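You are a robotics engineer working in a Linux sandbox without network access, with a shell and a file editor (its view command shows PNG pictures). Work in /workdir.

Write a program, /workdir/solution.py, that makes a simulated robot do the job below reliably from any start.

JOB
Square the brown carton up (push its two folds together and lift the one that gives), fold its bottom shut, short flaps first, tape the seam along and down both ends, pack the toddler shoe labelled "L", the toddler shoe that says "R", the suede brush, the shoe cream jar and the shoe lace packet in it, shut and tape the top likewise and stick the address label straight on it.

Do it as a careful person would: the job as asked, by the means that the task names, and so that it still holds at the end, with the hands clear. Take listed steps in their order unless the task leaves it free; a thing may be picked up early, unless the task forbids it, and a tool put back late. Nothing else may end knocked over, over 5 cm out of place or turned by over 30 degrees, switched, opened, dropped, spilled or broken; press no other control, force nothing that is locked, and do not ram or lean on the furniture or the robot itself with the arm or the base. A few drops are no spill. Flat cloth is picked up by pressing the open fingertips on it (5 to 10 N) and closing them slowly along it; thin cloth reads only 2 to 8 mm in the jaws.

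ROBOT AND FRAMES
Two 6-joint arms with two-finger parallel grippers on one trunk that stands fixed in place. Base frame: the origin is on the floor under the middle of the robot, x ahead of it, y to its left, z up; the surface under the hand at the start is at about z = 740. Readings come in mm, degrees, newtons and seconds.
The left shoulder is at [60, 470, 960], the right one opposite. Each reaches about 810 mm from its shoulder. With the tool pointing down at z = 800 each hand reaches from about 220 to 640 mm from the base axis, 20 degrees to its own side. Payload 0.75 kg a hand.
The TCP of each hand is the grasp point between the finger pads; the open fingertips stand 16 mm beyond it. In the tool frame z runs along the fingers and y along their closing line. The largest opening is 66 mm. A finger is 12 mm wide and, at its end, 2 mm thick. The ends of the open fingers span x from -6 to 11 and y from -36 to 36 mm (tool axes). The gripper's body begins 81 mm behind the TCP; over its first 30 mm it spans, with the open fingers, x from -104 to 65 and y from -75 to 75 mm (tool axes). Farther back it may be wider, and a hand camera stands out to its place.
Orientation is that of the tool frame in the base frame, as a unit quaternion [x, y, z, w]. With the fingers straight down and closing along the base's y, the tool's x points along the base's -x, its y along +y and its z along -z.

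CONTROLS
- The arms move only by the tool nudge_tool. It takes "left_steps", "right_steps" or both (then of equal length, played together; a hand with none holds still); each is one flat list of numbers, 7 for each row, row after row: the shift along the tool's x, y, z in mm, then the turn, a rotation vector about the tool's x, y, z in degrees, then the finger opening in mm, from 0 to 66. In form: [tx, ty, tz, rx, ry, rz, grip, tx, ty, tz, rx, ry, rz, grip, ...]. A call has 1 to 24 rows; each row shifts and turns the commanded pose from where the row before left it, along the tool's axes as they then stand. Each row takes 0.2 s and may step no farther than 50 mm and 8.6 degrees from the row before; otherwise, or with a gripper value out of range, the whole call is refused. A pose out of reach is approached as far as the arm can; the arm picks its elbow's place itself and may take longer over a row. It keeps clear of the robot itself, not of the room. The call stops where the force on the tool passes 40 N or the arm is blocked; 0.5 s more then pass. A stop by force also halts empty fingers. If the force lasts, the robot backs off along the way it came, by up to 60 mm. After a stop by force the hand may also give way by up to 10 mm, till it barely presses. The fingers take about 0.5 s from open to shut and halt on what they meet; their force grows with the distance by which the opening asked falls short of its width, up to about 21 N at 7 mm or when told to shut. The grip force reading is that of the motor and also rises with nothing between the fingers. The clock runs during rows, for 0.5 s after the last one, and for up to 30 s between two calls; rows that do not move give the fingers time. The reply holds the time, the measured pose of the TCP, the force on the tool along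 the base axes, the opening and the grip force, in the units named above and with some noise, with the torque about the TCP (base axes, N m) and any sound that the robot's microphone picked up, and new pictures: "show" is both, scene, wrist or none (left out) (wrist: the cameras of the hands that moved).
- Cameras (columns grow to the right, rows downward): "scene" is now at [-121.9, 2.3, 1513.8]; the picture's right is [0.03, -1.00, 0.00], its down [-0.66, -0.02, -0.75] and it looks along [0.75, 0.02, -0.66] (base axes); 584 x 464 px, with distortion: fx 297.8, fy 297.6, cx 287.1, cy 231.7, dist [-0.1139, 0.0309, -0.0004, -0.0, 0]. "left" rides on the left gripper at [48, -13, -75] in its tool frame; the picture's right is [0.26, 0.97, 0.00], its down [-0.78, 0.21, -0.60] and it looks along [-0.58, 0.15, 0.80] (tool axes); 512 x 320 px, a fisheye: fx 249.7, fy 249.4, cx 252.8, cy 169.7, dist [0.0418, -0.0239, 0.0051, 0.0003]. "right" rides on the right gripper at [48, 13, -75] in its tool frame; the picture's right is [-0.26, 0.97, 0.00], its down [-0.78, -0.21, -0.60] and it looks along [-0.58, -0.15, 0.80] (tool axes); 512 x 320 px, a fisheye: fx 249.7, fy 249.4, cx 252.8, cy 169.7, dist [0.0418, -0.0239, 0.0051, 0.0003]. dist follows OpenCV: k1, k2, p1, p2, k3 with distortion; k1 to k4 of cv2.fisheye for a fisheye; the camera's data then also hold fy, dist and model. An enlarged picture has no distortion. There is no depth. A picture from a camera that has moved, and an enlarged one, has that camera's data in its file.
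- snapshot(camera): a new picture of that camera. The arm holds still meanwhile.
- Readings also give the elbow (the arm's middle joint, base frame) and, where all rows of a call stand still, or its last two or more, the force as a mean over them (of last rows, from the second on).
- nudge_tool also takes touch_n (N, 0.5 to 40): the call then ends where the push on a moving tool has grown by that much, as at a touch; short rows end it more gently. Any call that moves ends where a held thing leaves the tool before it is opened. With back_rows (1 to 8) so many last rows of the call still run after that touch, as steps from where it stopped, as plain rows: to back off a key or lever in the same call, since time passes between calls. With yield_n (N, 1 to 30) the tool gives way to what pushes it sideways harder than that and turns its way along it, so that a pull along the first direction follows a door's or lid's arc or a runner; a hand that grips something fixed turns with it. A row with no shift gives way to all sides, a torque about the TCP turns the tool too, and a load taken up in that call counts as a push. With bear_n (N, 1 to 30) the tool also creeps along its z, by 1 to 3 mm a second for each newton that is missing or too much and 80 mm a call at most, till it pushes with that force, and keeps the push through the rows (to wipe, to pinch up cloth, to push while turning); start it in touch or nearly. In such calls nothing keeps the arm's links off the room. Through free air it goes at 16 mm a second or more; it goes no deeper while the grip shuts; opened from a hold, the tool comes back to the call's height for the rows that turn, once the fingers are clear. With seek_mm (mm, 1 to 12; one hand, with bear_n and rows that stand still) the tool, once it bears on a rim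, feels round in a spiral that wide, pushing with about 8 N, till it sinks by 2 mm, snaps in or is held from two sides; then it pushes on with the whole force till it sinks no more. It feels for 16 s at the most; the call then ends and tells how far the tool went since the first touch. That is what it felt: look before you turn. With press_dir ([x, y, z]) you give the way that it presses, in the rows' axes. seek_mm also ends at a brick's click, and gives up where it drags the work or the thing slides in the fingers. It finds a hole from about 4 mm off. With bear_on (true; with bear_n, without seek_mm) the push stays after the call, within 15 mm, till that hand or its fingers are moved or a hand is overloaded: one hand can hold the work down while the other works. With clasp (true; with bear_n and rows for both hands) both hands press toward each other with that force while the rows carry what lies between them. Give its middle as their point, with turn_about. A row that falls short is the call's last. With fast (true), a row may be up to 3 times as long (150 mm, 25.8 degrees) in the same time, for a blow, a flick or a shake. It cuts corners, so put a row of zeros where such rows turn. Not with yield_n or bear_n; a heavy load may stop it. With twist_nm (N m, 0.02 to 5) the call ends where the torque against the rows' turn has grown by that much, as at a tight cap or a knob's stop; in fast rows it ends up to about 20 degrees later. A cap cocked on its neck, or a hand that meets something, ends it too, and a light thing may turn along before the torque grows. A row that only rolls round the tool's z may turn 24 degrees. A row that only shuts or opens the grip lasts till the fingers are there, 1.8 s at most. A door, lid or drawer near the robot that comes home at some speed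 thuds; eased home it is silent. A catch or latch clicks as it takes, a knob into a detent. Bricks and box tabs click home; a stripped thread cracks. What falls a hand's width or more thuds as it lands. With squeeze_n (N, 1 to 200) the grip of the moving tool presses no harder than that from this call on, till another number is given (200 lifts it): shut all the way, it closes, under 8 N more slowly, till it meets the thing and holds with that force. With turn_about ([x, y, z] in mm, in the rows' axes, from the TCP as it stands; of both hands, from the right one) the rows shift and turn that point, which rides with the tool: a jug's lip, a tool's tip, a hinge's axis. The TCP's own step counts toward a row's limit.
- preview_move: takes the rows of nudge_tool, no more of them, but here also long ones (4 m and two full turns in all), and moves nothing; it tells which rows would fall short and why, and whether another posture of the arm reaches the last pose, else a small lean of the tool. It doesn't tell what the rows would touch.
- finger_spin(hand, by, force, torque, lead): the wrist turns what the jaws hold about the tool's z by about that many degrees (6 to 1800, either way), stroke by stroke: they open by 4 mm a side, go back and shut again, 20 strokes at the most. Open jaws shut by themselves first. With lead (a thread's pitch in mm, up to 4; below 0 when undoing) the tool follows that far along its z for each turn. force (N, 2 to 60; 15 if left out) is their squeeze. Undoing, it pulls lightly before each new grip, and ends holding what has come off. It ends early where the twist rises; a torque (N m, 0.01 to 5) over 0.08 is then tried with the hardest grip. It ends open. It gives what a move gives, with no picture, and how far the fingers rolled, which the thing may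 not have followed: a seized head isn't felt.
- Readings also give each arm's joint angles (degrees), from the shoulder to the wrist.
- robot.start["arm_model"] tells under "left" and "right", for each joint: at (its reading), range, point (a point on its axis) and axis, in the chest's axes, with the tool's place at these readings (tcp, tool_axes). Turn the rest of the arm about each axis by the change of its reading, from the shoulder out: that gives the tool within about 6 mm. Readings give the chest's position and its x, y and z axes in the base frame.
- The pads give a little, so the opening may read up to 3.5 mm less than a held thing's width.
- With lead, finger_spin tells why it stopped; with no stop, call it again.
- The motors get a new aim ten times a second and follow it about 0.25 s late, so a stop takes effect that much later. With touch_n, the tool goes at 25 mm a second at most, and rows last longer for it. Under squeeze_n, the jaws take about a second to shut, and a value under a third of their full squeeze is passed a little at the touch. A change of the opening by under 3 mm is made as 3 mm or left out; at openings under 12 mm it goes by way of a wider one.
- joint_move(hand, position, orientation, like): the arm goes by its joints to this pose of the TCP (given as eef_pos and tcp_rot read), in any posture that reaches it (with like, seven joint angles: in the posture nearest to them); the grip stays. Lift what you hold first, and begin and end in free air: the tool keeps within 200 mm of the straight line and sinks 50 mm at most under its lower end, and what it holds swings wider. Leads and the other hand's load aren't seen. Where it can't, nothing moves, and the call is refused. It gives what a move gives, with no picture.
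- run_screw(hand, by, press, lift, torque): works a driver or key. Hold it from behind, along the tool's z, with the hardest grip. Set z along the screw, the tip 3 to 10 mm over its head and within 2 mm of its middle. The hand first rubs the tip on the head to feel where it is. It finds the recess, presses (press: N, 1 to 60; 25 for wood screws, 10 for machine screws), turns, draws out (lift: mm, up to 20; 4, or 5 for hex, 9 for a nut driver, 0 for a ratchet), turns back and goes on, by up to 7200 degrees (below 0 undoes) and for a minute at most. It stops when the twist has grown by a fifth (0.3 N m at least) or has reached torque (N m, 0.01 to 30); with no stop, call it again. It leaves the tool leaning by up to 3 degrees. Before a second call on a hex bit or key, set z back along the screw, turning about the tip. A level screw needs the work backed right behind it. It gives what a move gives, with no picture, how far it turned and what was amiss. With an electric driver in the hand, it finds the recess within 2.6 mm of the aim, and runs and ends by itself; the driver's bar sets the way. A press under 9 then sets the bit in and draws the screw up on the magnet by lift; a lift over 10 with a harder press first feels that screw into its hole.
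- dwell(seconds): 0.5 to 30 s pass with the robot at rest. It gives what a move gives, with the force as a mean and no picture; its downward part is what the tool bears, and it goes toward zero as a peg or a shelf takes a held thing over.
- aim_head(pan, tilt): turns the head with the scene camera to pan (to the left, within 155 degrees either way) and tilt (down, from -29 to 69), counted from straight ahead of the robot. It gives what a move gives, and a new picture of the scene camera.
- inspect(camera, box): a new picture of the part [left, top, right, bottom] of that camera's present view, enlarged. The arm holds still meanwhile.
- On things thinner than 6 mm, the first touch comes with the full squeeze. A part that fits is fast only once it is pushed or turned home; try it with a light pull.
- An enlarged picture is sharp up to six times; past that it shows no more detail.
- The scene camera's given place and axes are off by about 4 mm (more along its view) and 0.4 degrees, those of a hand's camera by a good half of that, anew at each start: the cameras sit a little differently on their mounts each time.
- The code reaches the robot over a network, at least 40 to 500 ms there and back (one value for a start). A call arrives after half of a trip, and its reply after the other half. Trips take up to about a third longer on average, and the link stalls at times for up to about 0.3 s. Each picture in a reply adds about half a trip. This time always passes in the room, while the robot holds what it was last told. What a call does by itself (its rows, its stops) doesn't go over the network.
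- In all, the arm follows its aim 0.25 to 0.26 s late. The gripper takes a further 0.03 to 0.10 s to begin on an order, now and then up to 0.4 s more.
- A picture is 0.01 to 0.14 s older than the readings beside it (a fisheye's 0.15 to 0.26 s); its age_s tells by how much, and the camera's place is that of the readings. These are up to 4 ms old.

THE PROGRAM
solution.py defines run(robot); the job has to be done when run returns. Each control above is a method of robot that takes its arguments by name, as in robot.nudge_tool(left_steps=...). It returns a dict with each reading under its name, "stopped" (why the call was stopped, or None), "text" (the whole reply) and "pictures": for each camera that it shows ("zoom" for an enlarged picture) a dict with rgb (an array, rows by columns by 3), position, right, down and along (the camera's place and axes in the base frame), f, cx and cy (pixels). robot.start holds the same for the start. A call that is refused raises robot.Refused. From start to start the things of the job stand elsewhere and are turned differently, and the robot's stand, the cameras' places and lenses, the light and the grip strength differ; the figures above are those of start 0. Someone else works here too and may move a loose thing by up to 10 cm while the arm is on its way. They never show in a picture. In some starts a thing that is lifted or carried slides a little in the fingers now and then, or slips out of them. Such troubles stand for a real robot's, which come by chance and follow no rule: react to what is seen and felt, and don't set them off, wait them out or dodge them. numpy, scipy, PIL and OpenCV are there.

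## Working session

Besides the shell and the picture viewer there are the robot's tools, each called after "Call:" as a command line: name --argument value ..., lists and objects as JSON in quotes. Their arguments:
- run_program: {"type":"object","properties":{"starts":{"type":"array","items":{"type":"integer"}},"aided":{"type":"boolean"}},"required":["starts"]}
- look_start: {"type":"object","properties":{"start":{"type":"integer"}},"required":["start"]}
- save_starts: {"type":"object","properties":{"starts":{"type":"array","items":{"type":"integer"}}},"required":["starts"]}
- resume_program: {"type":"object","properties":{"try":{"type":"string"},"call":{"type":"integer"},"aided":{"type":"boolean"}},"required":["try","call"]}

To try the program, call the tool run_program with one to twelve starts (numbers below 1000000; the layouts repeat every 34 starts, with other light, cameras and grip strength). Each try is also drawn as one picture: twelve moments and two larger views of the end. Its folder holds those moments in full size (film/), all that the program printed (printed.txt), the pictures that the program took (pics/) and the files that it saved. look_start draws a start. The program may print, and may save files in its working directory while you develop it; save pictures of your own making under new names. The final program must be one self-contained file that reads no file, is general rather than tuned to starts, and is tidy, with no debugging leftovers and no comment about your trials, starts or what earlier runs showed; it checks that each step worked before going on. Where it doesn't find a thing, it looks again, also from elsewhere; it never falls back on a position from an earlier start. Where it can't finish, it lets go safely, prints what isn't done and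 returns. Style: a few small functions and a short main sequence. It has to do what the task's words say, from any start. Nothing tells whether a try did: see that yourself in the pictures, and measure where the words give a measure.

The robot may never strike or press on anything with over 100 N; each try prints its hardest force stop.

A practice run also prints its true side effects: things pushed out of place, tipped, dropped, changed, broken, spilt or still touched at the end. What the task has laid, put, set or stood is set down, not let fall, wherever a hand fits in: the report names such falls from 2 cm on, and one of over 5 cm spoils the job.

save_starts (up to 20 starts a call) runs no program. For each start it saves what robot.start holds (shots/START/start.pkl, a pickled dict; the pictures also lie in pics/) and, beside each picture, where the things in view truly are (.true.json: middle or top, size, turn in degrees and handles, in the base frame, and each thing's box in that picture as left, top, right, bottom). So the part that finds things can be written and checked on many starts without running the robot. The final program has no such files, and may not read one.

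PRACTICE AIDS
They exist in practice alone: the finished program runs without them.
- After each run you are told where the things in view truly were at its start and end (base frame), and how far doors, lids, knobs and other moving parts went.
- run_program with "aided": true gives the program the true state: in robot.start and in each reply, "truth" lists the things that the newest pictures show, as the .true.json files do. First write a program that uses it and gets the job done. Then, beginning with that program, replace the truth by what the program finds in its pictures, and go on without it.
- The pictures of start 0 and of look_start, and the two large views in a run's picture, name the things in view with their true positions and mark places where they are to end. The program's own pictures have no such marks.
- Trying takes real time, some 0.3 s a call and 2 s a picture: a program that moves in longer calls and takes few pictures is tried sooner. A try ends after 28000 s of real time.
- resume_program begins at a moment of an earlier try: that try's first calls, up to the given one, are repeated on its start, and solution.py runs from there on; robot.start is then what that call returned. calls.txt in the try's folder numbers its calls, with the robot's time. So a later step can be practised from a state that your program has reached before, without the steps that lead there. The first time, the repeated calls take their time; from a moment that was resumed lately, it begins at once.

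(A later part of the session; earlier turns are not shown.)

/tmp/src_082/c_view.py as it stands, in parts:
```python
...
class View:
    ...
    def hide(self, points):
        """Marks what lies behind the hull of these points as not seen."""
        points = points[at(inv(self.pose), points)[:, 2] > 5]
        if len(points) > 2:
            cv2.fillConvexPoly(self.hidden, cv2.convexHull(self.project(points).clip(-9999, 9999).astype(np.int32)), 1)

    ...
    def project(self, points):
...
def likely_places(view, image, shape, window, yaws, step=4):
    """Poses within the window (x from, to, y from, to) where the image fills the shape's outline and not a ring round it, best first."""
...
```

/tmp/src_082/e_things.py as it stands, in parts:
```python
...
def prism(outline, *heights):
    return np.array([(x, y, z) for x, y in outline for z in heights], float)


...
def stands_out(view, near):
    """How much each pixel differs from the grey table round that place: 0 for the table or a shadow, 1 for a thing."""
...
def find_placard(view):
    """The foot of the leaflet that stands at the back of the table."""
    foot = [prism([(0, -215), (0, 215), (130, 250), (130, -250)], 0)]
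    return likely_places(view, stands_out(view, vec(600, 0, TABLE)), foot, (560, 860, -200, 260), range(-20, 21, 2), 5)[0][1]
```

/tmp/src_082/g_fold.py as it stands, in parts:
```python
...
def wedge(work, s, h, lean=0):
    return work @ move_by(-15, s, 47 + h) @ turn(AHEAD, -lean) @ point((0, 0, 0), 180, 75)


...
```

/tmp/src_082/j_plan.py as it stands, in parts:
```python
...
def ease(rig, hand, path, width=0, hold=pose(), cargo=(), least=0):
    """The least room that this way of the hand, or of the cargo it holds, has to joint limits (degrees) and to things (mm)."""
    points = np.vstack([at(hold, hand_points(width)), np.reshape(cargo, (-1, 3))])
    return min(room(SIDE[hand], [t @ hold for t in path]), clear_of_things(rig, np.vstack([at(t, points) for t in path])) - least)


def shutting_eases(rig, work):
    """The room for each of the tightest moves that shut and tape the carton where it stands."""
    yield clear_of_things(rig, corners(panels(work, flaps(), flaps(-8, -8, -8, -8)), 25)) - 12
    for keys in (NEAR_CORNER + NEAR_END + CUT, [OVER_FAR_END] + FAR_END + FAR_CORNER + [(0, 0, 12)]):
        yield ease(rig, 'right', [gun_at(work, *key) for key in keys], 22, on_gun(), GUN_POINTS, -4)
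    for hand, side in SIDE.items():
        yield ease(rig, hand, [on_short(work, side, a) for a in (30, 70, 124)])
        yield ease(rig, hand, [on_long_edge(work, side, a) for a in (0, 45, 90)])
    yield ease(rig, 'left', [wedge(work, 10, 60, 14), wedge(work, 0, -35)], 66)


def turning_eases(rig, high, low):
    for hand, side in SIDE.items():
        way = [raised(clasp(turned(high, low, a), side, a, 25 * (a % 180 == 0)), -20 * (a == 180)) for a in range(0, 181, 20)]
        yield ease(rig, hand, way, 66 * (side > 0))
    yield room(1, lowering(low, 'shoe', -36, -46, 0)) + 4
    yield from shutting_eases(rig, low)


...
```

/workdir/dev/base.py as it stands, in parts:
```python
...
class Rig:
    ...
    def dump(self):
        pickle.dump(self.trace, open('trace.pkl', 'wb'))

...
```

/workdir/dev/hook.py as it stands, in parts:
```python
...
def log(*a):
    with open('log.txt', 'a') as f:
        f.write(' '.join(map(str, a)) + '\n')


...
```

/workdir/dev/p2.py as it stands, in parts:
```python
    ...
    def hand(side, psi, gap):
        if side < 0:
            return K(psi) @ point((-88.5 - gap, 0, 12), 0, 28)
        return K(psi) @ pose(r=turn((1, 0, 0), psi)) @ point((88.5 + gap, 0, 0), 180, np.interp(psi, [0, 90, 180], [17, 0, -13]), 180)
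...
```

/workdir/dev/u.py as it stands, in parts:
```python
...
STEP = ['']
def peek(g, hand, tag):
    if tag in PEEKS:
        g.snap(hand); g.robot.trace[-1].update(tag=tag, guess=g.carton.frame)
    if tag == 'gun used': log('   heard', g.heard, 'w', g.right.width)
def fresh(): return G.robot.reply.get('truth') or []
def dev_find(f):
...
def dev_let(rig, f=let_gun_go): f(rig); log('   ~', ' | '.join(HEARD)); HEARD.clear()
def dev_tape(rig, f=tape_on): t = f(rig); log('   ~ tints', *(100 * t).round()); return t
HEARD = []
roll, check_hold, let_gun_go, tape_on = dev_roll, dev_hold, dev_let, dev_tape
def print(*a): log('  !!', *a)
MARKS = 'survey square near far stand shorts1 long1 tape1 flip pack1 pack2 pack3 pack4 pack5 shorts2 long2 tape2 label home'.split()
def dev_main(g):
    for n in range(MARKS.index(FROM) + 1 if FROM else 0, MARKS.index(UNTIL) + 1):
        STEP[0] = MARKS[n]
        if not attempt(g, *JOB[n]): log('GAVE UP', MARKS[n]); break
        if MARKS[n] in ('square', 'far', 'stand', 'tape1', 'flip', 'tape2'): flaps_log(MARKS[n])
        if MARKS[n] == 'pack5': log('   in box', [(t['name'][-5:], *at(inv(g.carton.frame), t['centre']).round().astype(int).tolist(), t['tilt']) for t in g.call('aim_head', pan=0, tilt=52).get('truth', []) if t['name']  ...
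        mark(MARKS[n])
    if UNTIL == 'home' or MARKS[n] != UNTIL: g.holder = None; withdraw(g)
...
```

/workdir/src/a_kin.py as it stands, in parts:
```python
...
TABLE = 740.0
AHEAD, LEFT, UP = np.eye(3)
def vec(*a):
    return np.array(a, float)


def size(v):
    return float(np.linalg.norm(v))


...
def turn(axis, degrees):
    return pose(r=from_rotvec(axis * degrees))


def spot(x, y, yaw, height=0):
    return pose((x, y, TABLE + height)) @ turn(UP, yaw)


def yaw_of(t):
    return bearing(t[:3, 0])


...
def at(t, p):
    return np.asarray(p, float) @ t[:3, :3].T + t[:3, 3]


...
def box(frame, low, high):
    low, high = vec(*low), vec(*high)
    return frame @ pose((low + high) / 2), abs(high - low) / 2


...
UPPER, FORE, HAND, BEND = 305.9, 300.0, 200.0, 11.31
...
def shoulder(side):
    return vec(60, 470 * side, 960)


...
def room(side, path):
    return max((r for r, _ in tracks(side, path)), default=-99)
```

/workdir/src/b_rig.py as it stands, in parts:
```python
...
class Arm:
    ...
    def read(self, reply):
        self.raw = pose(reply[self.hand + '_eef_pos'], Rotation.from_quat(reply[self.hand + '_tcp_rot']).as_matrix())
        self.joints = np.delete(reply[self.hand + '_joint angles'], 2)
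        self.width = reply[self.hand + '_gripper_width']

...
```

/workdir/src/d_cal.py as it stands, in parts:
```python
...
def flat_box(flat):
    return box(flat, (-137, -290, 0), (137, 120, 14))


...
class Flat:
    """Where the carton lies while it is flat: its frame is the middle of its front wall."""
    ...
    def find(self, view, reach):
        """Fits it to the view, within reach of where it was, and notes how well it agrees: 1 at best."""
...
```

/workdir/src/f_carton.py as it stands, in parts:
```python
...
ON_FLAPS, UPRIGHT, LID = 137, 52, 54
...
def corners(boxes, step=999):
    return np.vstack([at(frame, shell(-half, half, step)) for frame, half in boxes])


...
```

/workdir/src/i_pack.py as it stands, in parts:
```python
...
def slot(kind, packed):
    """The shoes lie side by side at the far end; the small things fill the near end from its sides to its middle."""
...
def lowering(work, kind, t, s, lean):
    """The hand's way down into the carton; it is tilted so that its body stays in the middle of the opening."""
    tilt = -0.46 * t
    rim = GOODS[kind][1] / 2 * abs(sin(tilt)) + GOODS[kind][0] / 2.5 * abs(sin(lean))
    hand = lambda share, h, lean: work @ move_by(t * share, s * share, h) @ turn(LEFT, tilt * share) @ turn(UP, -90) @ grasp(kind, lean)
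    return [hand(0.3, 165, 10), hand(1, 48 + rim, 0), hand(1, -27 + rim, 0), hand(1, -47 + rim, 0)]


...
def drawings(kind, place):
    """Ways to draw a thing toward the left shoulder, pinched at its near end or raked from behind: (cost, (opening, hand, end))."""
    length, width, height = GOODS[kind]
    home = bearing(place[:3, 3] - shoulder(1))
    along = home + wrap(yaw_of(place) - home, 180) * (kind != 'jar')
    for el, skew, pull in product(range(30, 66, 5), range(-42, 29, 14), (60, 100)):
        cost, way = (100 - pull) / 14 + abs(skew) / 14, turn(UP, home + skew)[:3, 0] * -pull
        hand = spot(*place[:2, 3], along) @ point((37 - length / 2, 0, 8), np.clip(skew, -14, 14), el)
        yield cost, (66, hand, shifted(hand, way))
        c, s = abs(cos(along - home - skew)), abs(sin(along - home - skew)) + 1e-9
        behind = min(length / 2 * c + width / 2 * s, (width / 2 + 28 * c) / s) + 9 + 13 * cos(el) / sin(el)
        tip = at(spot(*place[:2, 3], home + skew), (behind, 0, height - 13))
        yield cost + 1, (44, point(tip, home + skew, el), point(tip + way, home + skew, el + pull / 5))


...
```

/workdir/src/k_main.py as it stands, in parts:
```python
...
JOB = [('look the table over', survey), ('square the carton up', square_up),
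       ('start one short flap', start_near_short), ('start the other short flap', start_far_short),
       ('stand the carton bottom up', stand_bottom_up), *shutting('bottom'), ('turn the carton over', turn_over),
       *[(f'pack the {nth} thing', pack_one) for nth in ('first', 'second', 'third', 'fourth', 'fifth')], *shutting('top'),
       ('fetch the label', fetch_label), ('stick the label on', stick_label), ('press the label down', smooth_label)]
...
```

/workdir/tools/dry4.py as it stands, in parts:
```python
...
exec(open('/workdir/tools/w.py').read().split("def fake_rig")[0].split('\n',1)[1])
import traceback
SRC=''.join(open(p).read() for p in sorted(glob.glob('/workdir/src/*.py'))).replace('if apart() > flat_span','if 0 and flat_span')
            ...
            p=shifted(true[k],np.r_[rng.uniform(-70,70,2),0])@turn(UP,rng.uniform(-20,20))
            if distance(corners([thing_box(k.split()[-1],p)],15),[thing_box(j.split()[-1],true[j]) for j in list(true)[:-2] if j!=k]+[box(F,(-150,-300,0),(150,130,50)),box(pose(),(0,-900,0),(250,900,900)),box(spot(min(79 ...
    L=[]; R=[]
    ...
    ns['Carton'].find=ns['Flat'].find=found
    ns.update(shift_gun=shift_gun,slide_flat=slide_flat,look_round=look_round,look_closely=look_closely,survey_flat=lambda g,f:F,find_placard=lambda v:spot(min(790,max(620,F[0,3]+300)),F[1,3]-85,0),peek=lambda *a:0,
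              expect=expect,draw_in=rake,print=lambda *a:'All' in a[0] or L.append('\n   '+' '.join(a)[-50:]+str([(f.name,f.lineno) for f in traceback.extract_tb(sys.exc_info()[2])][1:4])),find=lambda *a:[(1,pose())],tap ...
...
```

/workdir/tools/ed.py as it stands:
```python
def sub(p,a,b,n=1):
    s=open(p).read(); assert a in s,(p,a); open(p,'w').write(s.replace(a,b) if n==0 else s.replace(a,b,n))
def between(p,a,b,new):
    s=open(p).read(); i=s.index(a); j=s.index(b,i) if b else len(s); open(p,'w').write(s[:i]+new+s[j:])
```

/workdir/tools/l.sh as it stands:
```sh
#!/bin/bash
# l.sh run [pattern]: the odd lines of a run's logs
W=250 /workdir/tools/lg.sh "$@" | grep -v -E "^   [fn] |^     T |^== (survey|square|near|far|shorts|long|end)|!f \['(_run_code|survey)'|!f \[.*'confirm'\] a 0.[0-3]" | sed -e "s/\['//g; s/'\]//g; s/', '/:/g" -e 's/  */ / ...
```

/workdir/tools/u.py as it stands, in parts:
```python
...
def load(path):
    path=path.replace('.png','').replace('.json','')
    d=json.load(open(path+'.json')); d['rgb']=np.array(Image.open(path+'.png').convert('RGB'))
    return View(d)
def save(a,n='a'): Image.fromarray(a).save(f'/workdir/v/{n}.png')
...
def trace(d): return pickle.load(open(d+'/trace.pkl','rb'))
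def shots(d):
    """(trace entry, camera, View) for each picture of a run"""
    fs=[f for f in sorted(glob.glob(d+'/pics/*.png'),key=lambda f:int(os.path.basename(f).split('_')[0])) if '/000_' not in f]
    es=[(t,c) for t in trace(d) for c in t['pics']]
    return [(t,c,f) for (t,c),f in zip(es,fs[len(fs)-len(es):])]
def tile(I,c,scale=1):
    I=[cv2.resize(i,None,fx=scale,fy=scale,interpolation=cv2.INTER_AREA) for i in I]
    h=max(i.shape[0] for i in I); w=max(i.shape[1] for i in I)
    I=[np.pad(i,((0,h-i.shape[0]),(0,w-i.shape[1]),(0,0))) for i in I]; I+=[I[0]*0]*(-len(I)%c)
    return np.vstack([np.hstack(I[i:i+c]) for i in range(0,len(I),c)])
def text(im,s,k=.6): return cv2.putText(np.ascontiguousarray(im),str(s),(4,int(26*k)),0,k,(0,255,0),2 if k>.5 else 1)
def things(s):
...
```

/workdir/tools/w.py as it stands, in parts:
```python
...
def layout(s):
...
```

View /workdir/v/a.png

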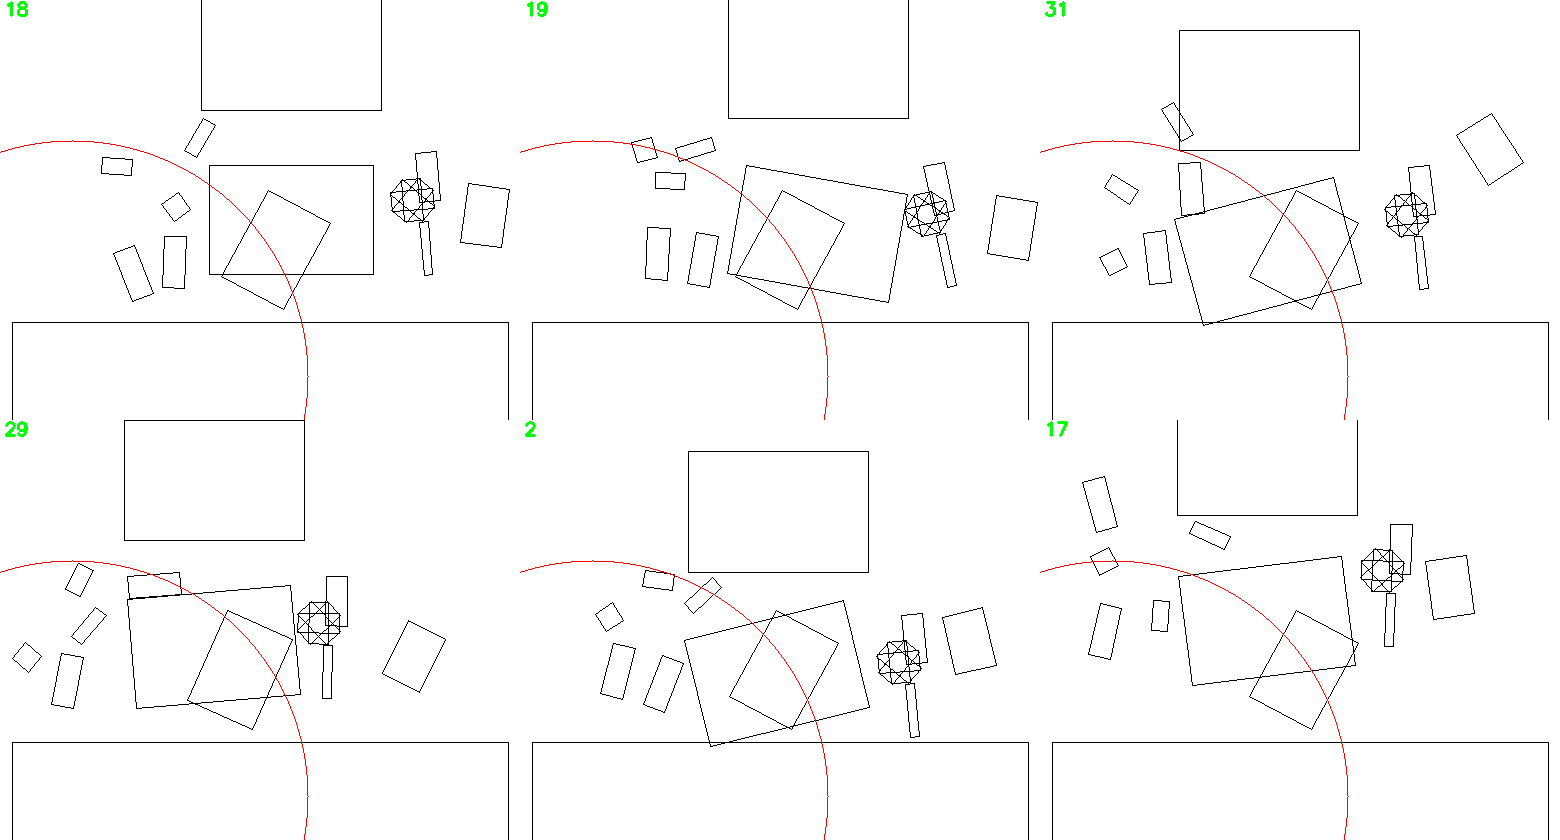

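```bash
cd /workdir; python3 - <<'E'
exec(open('/workdir/tools/u.py').read())
for w in ((375,-10,62),(375,-40,62),(392,-16,63),(375,10,62)):
    W=spot(*w,UPRIGHT); print(w)
    for kind,packed in (('shoe',[]),('shoe',['shoe']),('brush',[]),('jar',[]),('jar',['brush']),('brush',['jar']),('packet',['brush','jar'])):
        way=lowering(W,kind,*slot(kind,packed),0)
        print('  ',kind,packed,slot(kind,packed),[int(room(1,[t])) for t in way],[int(size(t[:3,3]-HAND*t[:3,2]-shoulder(1))) for t in way])
E
```

```text
(375, -10, 62)
   shoe [] (36, -46) [30, 13, 15, 13] [538, 573, 565, 564]
   shoe ['shoe'] (-36, -46) [33, 27, 21, 19] [530, 545, 536, 535]
   brush [] (-55.0, 67) [14, 32, 25, 23] [571, 516, 508, 508]
   jar [] (-46.0, 54) [18, 32, 26, 23] [564, 519, 510, 510]
   jar ['brush'] (46.0, 54) [13, 23, 18, 16] [575, 554, 546, 546]
   brush ['jar'] (55.0, 67) [7, 22, 17, 15] [583, 557, 550, 550]
   packet ['brush', 'jar'] (-9.0, 67) [11, 30, 24, 21] [577, 534, 525, 524]
(375, -40, 62)
   shoe [] (36, -46) [19, -7, 1, 2] [563, 599, 591, 590]
   shoe ['shoe'] (-36, -46) [23, 15, 16, 14] [555, 570, 561, 560]
   brush [] (-55.0, 67) [-2, 27, 20, 18] [595, 540, 533, 533]
   jar [] (-46.0, 54) [3, 27, 21, 19] [588, 544, 535, 535]
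   jar ['brush'] (46.0, 54) [-7, 9, 12, 10] [599, 581, 573, 573]
   brush ['jar'] (55.0, 67) [-99, 7, 10, 8] [608, 584, 577, 577]
   packet ['brush', 'jar'] (-9.0, 67) [-9, 21, 18, 16] [601, 560, 551, 550]
(392, -16, 63)
   shoe [] (36, -46) [25, 4, 10, 9] [552, 587, 579, 578]
   shoe ['shoe'] (-36, -46) [28, 21, 18, 16] [544, 560, 551, 550]
   brush [] (-55.0, 67) [6, 29, 22, 20] [585, 530, 523, 522]
   jar [] (-46.0, 54) [11, 29, 23, 21] [578, 533, 525, 524]
   jar ['brush'] (46.0, 54) [3, 16, 15, 13] [588, 568, 561, 560]
   brush ['jar'] (55.0, 67) [-4, 15, 13, 11] [597, 571, 564, 564]
   packet ['brush', 'jar'] (-9.0, 67) [1, 26, 21, 19] [590, 548, 539, 539]
(375, 10, 62)
   shoe [] (36, -46) [37, 22, 19, 17] [522, 556, 547, 546]
   shoe ['shoe'] (-36, -46) [39, 31, 25, 22] [514, 529, 520, 519]
   brush [] (-55.0, 67) [23, 35, 28, 25] [556, 499, 492, 492]
   jar [] (-46.0, 54) [26, 35, 28, 26] [549, 503, 494, 493]
   jar ['brush'] (46.0, 54) [21, 28, 22, 20] [559, 537, 529, 528]
   brush ['jar'] (55.0, 67) [17, 27, 20, 18] [567, 540, 532, 532]
   packet ['brush', 'jar'] (-9.0, 67) [20, 33, 27, 25] [561, 518, 508, 507]
```

```bash
cd /workdir; cat > /tmp/p.py <<'E'
exec(open('/workdir/tools/ed.py').read())
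sub('src/i_pack.py',"hand(0.3, 165, 10), hand","hand(0.3, 165, 10 if kind == 'shoe' else 20), hand")
sub('src/j_plan.py',"""    yield room(1, lowering(low, 'shoe', -36, -46, 0)) + 4
""","")
sub('src/j_plan.py',"""yield ease(rig, hand, way, 66 * (side > 0))""","""yield ease(rig, hand, way, 66 * (side > 0), least=-8 * (side > 0))""")
sub('src/j_plan.py',"""wedge(work, 0, -35)], 66)
""","""wedge(work, 0, -35)], 66)
    if work[2, 3] < TABLE + ON_FLAPS - 1:
        yield room(1, lowering(work, 'shoe', *slot('shoe', []), 0)) + 2
""")
sub('src/j_plan.py','that shut and tape the carton where it stands','that shut, tape and pack the carton where it stands')
E
python3 /tmp/p.py; python3 - <<'E'
exec(open('/workdir/tools/w.py').read().split("def fake_rig")[0])
for s in range(34):
    T=things(s); F=layout(s)[0]
    L=[t for n,t in T.items() if 'leaflet' in n or 'placard' in n or 'sheet' in n or 'instr' in n]
    print(s,[(t['name'][-8:],t['centre'][:2],t['yaw']) for t in L],F[:2,3].round(),end=' | ')
print({n for n in T})
E
```

```text
0 [] [464.  94.] | 1 [] [491.  50.] | 2 [] [345.  90.] | 3 [] [425.  62.] | 4 [] [379.  73.] | 5 [] [441. 200.] | 6 [] [395.  34.] | 7 [] [441. 200.] | 8 [] [491. 150.] | 9 [] [491. 150.] | 10 [] [441.   0.] | 11 [] [491. 150.] | 12 [] [441. 100.] | 13 [] [441. 150.] | 14 [] [441. 100.] | 15 [] [421.  76.] | 16 [] [389.  16.] | 17 [] [487. 167.] | 18 [] [450.   6.] | 19 [] [430. -10.] | 20 [] [476. 123.] | 21 [] [334.  26.] | 22 [] [406.  71.] | 23 [] [441. 100.] | 24 [] [414.  71.] | 25 [] [422.  32.] | 26 [] [372. 187.] | 27 [] [290. 147.] | 28 [] [471. 221.] | 29 [] [425. 200.] | 30 [] [441. 100.] | 31 [] [349. 162.] | 32 [] [412. 116.] | 33 [] [441. 100.] | {'brown carton left bottom flap', 'suede brush', 'brown carton left top flap', 'shoe lace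 packet', 'address label', 'brown carton front top flap', 'brown carton inside', 'brown carton back wall', 'toddler shoe', 'red tape gun', 'brown carton back top flap', 'brown carton front bottom flap', 'brown carton back bottom flap', 'shoe cream jar', 'toddler shoe2', 'brown carton left wall'}
```

```bash
cd /workdir; python3 - <<'E'
exec(open('/workdir/tools/w.py').read().split("def fake_rig")[0])
I=[]; P={}
for s in range(34):
    v=load(f'/workdir/shots/{s}/pics/000_scene'); F=layout(s)[0]; v.hide(corners([flat_box(F)])); p=P[s]=find_placard(v)
    if s in (31,2,17,21,27,6):
        im=v.rgb.copy(); b=box(p @ turn(LEFT, 26), (0, -225, -60), (150, 225, 320))
        cv2.polylines(im,[v.project(at(p,[(0,-215,0),(0,215,0),(130,250,0),(130,-250,0)])).astype(np.int32)],True,(255,0,0)); I.append(text(cv2.resize(im[80:330,100:500],None,fx=1.3,fy=1.3),s))
    print(s,p[:2,3].astype(int),int(yaw_of(p)),end=' ')
pickle.dump(P,open('v/leaflets.pkl','wb')); save(tile(I,3))
E
sed -i 's/find_placard=lambda v:spot(min(790,max(620,F\[0,3\]+300)),F\[1,3\]-85,0)/find_placard=lambda v:LEAF[st]/; s/box(spot(min(790,max(620,F\[0,3\]+300)),F\[1,3\]-85,0),/box(LEAF[st],/; s/^import traceback/import traceback; LEAF=pickle.load(open("\/workdir\/v\/leaflets.pkl","rb"))/' tools/dry4.py
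```

```text
0 [730 250] 0 1 [ 795 -200] -18 2 [670  40] -4 3 [ 730 -130] -18 4 [670 240] 10 5 [685 255] 20 6 [655  90] 0 7 [700 205] 2 8 [740 235] -2 9 [750 255] 12 10 [645 -15] 6 11 [745  50] 0 12 [705 -10] -2 13 [ 640 -195] -20 14 [ 715 -200] -20 15 [855 215] -14 16 [690 -55] 0 17 [780  90] -18 18 [640   0] 2 19 [640  15] -2 20 [ 570 -165] -20 21 [855 165] 0 22 [850 220] -20 23 [685  55] -12 24 [855 175] -18 25 [645  65] -8 26 [705  55] 14 27 [855 255] -2 28 [645 215] -12 29 [ 575 -190] -20 30 [695 190] 20 31 [855 255] -14 32 [855 250] -16 33 [720  15] -4 
```

View /workdir/v/a.png

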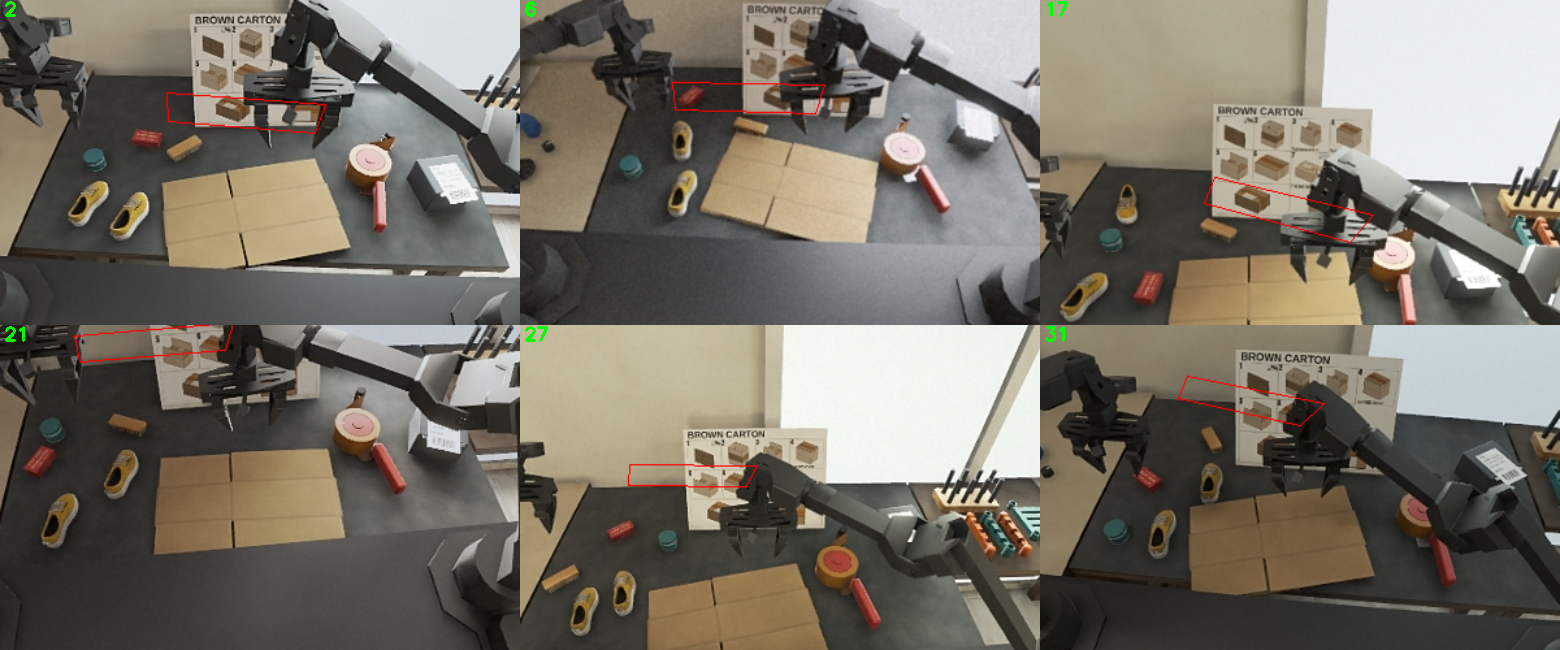

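```bash
cd /workdir; python3 - <<'E'
exec(open('/workdir/tools/w.py').read().split("def fake_rig")[0])
I=[]; P={}; seen={}
for d in sorted(glob.glob('runs/0[6-8]*'),reverse=True):
    s=int(d.split('start')[1])
    if s in seen or not os.path.exists(d+'/trace.pkl'): continue
    try: S=shots(d)
    except Exception: continue
    S=[x for x in S if x[0]['name']=='aim_head' and x[0]['n']<8]
    if not S: continue
    e,c,f=S[0]; v=load(f); F=layout(s%34)[0]; v.hide(corners([flat_box(F)])); p=find_placard(v); seen[s]=p
    T=[t for e in trace(d) for t in e['r'].get('truth',[]) if t.get('size') and max(t['size'])>300][:1]
    print(s,p[:2,3].astype(int),int(yaw_of(p)),[(t['name'],t['centre'],t['size'],t['yaw']) for t in T] if len(seen)<3 else [((vec(*t['centre'][:2])-p[:2,3]).astype(int).tolist(),int(t['yaw']+90)) for t in T],end=' | ')
    im=v.rgb.copy(); cv2.polylines(im,[v.project(at(p,[(0,-215,0),(0,215,0),(130,250,0),(130,-250,0)])).astype(np.int32)],True,(255,0,0)); I.append(text(im[20:260,120:480],s))
    P[s%34]=p
for s in range(34): F=layout(s)[0]; P.setdefault(s,spot(min(790,max(620,F[0,3]+300)),F[1,3]-105,0))
pickle.dump(P,open('v/leaflets.pkl','wb')); save(tile(I,5,.85))
E
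```

```text
6 [ 655 -115] 0 [('red tape gun', [443.0, -360.0, 769.0], [307.0, 125.0, 58.0], 16.0)] | 17 [805  50] 0 [('red tape gun', [587.0, -212.0, 769.0], [307.0, 125.0, 58.0], -2.0)] | 12 [710   0] 0 [([-255, -298], 95)] | 0 [660  90] -2 [([-157, -391], 107)] | 8 [740  55] 0 [([-235, -303], 95)] | 65 [625   0] 0 [([-197, -278], 96)] | 54 [ 855 -175] 14 [([-413, -95], 86)] | 48 [705  10] 0 [([-250, -308], 95)] | 36 [675 -15] 4 [([-200, -281], 81)] | 29 [650  95] -2 [([-194, -249], 89)] | 28 [655 215] -8 [([-181, -388], 82)] | 19 [655 -90] -4 [([-224, -292], 102)] | 27 [640   5] 0 [([-222, -235], 102)] | 32 [700  55] -2 [([-232, -341], 103)] | 31 [620   0] 0 [([-193, -278], 96)] | 21 [635 -85] 0 [([-177, -273], 101)] | 10 [710 -95] 0 [([-255, -303], 95)] | 
```

View /workdir/v/a.png

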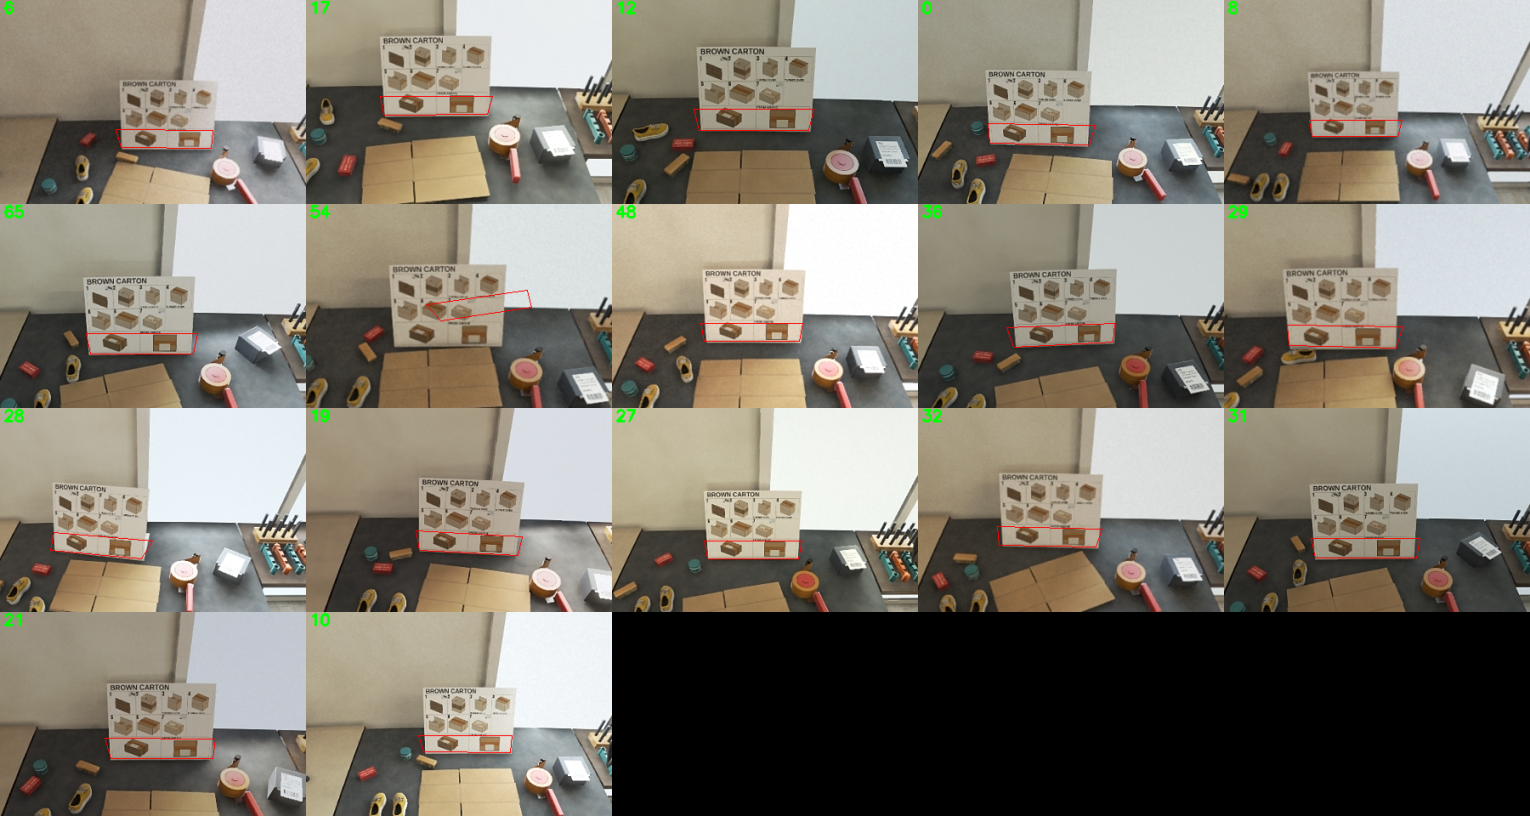

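```bash
cd /workdir; python3 - <<'E'
exec(open('/workdir/tools/w.py').read().split("def fake_rig")[0])
seen={}; P=pickle.load(open('v/leaflets.pkl','rb'))
foot = [prism([(0, -215), (0, 215), (130, 250), (130, -250)], 0)]
for d in sorted(glob.glob('runs/0[6-8]*'),reverse=True):
    s=int(d.split('start')[1])
    if s in seen or not os.path.exists(d+'/trace.pkl'): continue
    try: S=shots(d)
    except Exception: continue
    S=[x for x in S if x[0]['name']=='aim_head' and x[0]['n']<8]
    if not S: continue
    e,c,f=S[0]; v=load(f); F=Flat(spot(420,105,0)).find(v,225).place; v.hide(corners([flat_box(F)])); seen[s]=1; o=''
    for near in ((600,0),(500,380),(520,-330)):
        L=likely_places(v, stands_out(v, vec(*near, TABLE)), foot, (560, 860, -200, 260), range(-20, 21, 2), 5)
        o+=' | %d %d %d %.2f %.2f'%(*L[0][1][:2,3],yaw_of(L[0][1]),L[0][0],L[1][0])
        if near[1]>300: P[s%34]=L[0][1]
    print(s,o)
pickle.dump(P,open('v/leaflets.pkl','wb'))
E
```

```text
6  | 655 -115 0 0.33 0.10 | 650 -115 0 0.31 0.12 | 650 -110 0 0.22 0.09
17  | 805 50 0 0.35 0.12 | 800 45 0 0.34 0.12 | 805 55 0 0.30 0.12
12  | 710 0 0 0.43 0.14 | 710 0 0 0.44 0.15 | 710 -5 0 0.45 0.14
0  | 655 90 -2 0.36 0.11 | 655 90 -2 0.38 0.13 | 655 90 -2 0.35 0.11
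8  | 740 55 0 0.35 0.15 | 740 55 0 0.34 0.15 | 740 70 0 0.31 0.11
65  | 625 0 0 0.38 0.12 | 625 0 0 0.39 0.14 | 625 0 0 0.23 0.09
54  | 855 -175 14 0.07 0.06 | 655 -5 0 0.35 0.13 | 650 -5 0 0.39 0.12
48  | 705 10 0 0.38 0.12 | 705 5 0 0.37 0.13 | 705 5 0 0.40 0.11
36  | 675 -15 4 0.45 0.11 | 675 -15 4 0.46 0.12 | 675 -15 4 0.47 0.12
29  | 650 95 -2 0.30 0.15 | 645 100 -2 0.38 0.15 | 650 100 -2 0.28 0.15
28  | 655 215 -8 0.26 0.11 | 655 215 -8 0.35 0.16 | 655 215 -8 0.25 0.10
19  | 655 -90 -4 0.32 0.17 | 655 -90 -4 0.34 0.18 | 655 -95 -2 0.20 0.13
27  | 640 5 0 0.43 0.16 | 640 0 0 0.44 0.18 | 640 5 0 0.45 0.16
32  | 700 55 -2 0.33 0.12 | 700 50 -2 0.34 0.12 | 700 55 -2 0.34 0.06
31  | 620 0 0 0.41 0.12 | 620 0 0 0.43 0.13 | 620 0 0 0.41 0.11
21  | 635 -85 0 0.37 0.11 | 635 -85 0 0.37 0.14 | 635 -70 0 0.28 0.08
10  | 710 -95 0 0.30 0.05 | 710 -95 0 0.33 0.06 | 710 -95 0 0.28 0.07
```

```bash
cd /workdir; cat > /tmp/p.py <<'E'
exec(open('/workdir/tools/ed.py').read())
sub('src/e_things.py','stands_out(view, vec(600, 0, TABLE))','stands_out(view, vec(500, 380, TABLE))')
between('dev/u.py','def peek','def fresh','')
between('dev/u.py','def dev_tape','HEARD = []','''def dev_tape(*a, f=tape_contrasts): t = f(*a); log('   ~ tints', *np.nan_to_num(100 * t, nan=-1).round().astype(int)); return t
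''')
sub('dev/u.py','let_gun_go, tape_on = dev_roll','let_gun_go, tape_contrasts = dev_roll')
sub('dev/u.py',"shorts1 long1 tape1 flip pack1 pack2 pack3 pack4 pack5 shorts2 long2 tape2 label home","shorts1 long1 shut1 tape1 flip pack1 pack2 pack3 pack4 pack5 shorts2 long2 shut2 tape2 fetch stick label home")
sub('dev/u.py',"*JOB[n]):","*(JOB + [('gun home', gun_back_home)])[n]):")
between('dev/u.py','PEEKS =',None,'')
E
python3 /tmp/p.py; sed -i 's/(survey|square|near|far|shorts|long|end)/(survey|square|near|far|shorts|long|shut|pack[1-4]|fetch|stick|end)/' tools/l.sh
(J=1 python3 tools/dry4.py $(seq 0 16) > /tmp/d1 2>&1 & J=1 python3 tools/dry4.py $(seq 17 33) > /tmp/d2 2>&1; wait); cat /tmp/d1 /tmp/d2 | sed -e 's/label \[[^]]*\] az[0-9]* .*//' -e 's/ t[0-9]* cpu[0-9]*//' -e 's/fold_lying[^ ]* //g' -e 's/ slide//; s/ shift//'| cut -c1-260
```

```text
0 jar(810 372) pinch:-9 
   g to pack the fifth thing: the jar is out of reach[('pack_one', 1937), ('choose_thing', 1925), ('rake', 28)] 
   he label; stick the label on; press the label down[]
1 jar(676 254) pinch:13 
2 
3 packet(691 317) pinch:15 jar(662 169) pinch:10 
4 
5 brush(671 299) pinch:14 
6 packet(756 213) pinch:0 
   rth thing: a place is out of reach of the left arm[('pack_one', 1937), ('choose_thing', 1925), ('rake', 28)] 
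   he label; stick the label on; press the label down[]
7 packet(703 457) pinch:15 
8 jar(731 511) pinch:11 
9 
10 draw_in/l/lim:0 jar(675 196) pinch:10 brush(641 89) rake:2 brush(577 131) rake:16 
11 jar(699 367) pinch:14 
12 
13 
14 
15 
16 brush(606 219) rake:15 
17 other shoe(789 499) pinch:8 brush(692 195) rake:2 brush(621 226) rake:16 
18 brush(619 172) pinch:18 
19 brush(630 209) pinch:15 
20 packet(672 287) pinch:15 
21 brush(648 281) rake:16 
22 
23 brush(678 342) pinch:14 
24 brush(594 114) pinch:10 
25 jar(675 188) pinch:10 
26 
27_flat/l/stand:0 slide 
28 
29 
30 
31 brush(756 286) pinch:-18 
   to pack the fifth thing: the brush is out of reach[('pack_one', 1937), ('choose_thing', 1925), ('rake', 28)] 
   he label; stick the label on; press the label down[]
32 
33 packet(682 257) pinch:14 jar(644 107) pinch:9 
```

```bash
cd /workdir; sed -i 's/product(range(30, 66, 5), range(-42, 29, 14)/product(range(36, 67, 5), range(-42, 29, 14)/' src/i_pack.py; (python3 tools/dry4.py 6 18 29 17 > /tmp/d1 2>&1 & python3 tools/dry4.py 10 2 31 27 > /tmp/d2 2>&1; wait); cat /tmp/d1 /tmp/d2 | cut -c1-220; python3 tools/mk.py u.py,until.py; cat dev/until.py; python3 -m pyflakes solution.py 2>&1 | head
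```

```text
6 fold_lying/l/stand:-2 fold_lying/r/stand:-2 draw_in/l/carton:-1 t785 cpu20 slide shift packet(690 264) pinch:13 brush(564 72) rake:5 label [-42. -35.] az60 [10, 19, 16, 21]
18 t740 cpu16 shift brush(655 150) pinch:13 label [-42. -35.] az60 [12, 18, 12, 25]
29 t721 cpu21 slide shift label [-42. -20.] az90 [5, 26, 21, 2]
17 draw_in/l/lim:0 t808 cpu17 shift other shoe(789 499) pinch:8 brush(712 225) rake:2 brush(640 252) rake:16 label [-42. -35.] az60 [10, 19, 15, 20]
10 t787 cpu22 shift jar(675 202) pinch:10 brush(623 100) rake:6 brush(559 141) rake:16 label [-22.  -5.] az40 [24, 30, 28, 25]
2 fold_lying/l/stand:-8 t744 cpu13 slide shift label [-22.  -5.] az40 [14, 30, 30, 27]
31 t743 cpu16 slide brush(695 306) pinch:10 label [-22.  -5.] az20 [34, 30, 18, 15]
27 slide_flat/l/stand:0 fold_lying/l/stand:-6 t701 cpu14 slide label [-42. -50.] az60 [12, 18, 10, 18]
UNTIL = 'home'
python3.13: No module named pyflakes
```

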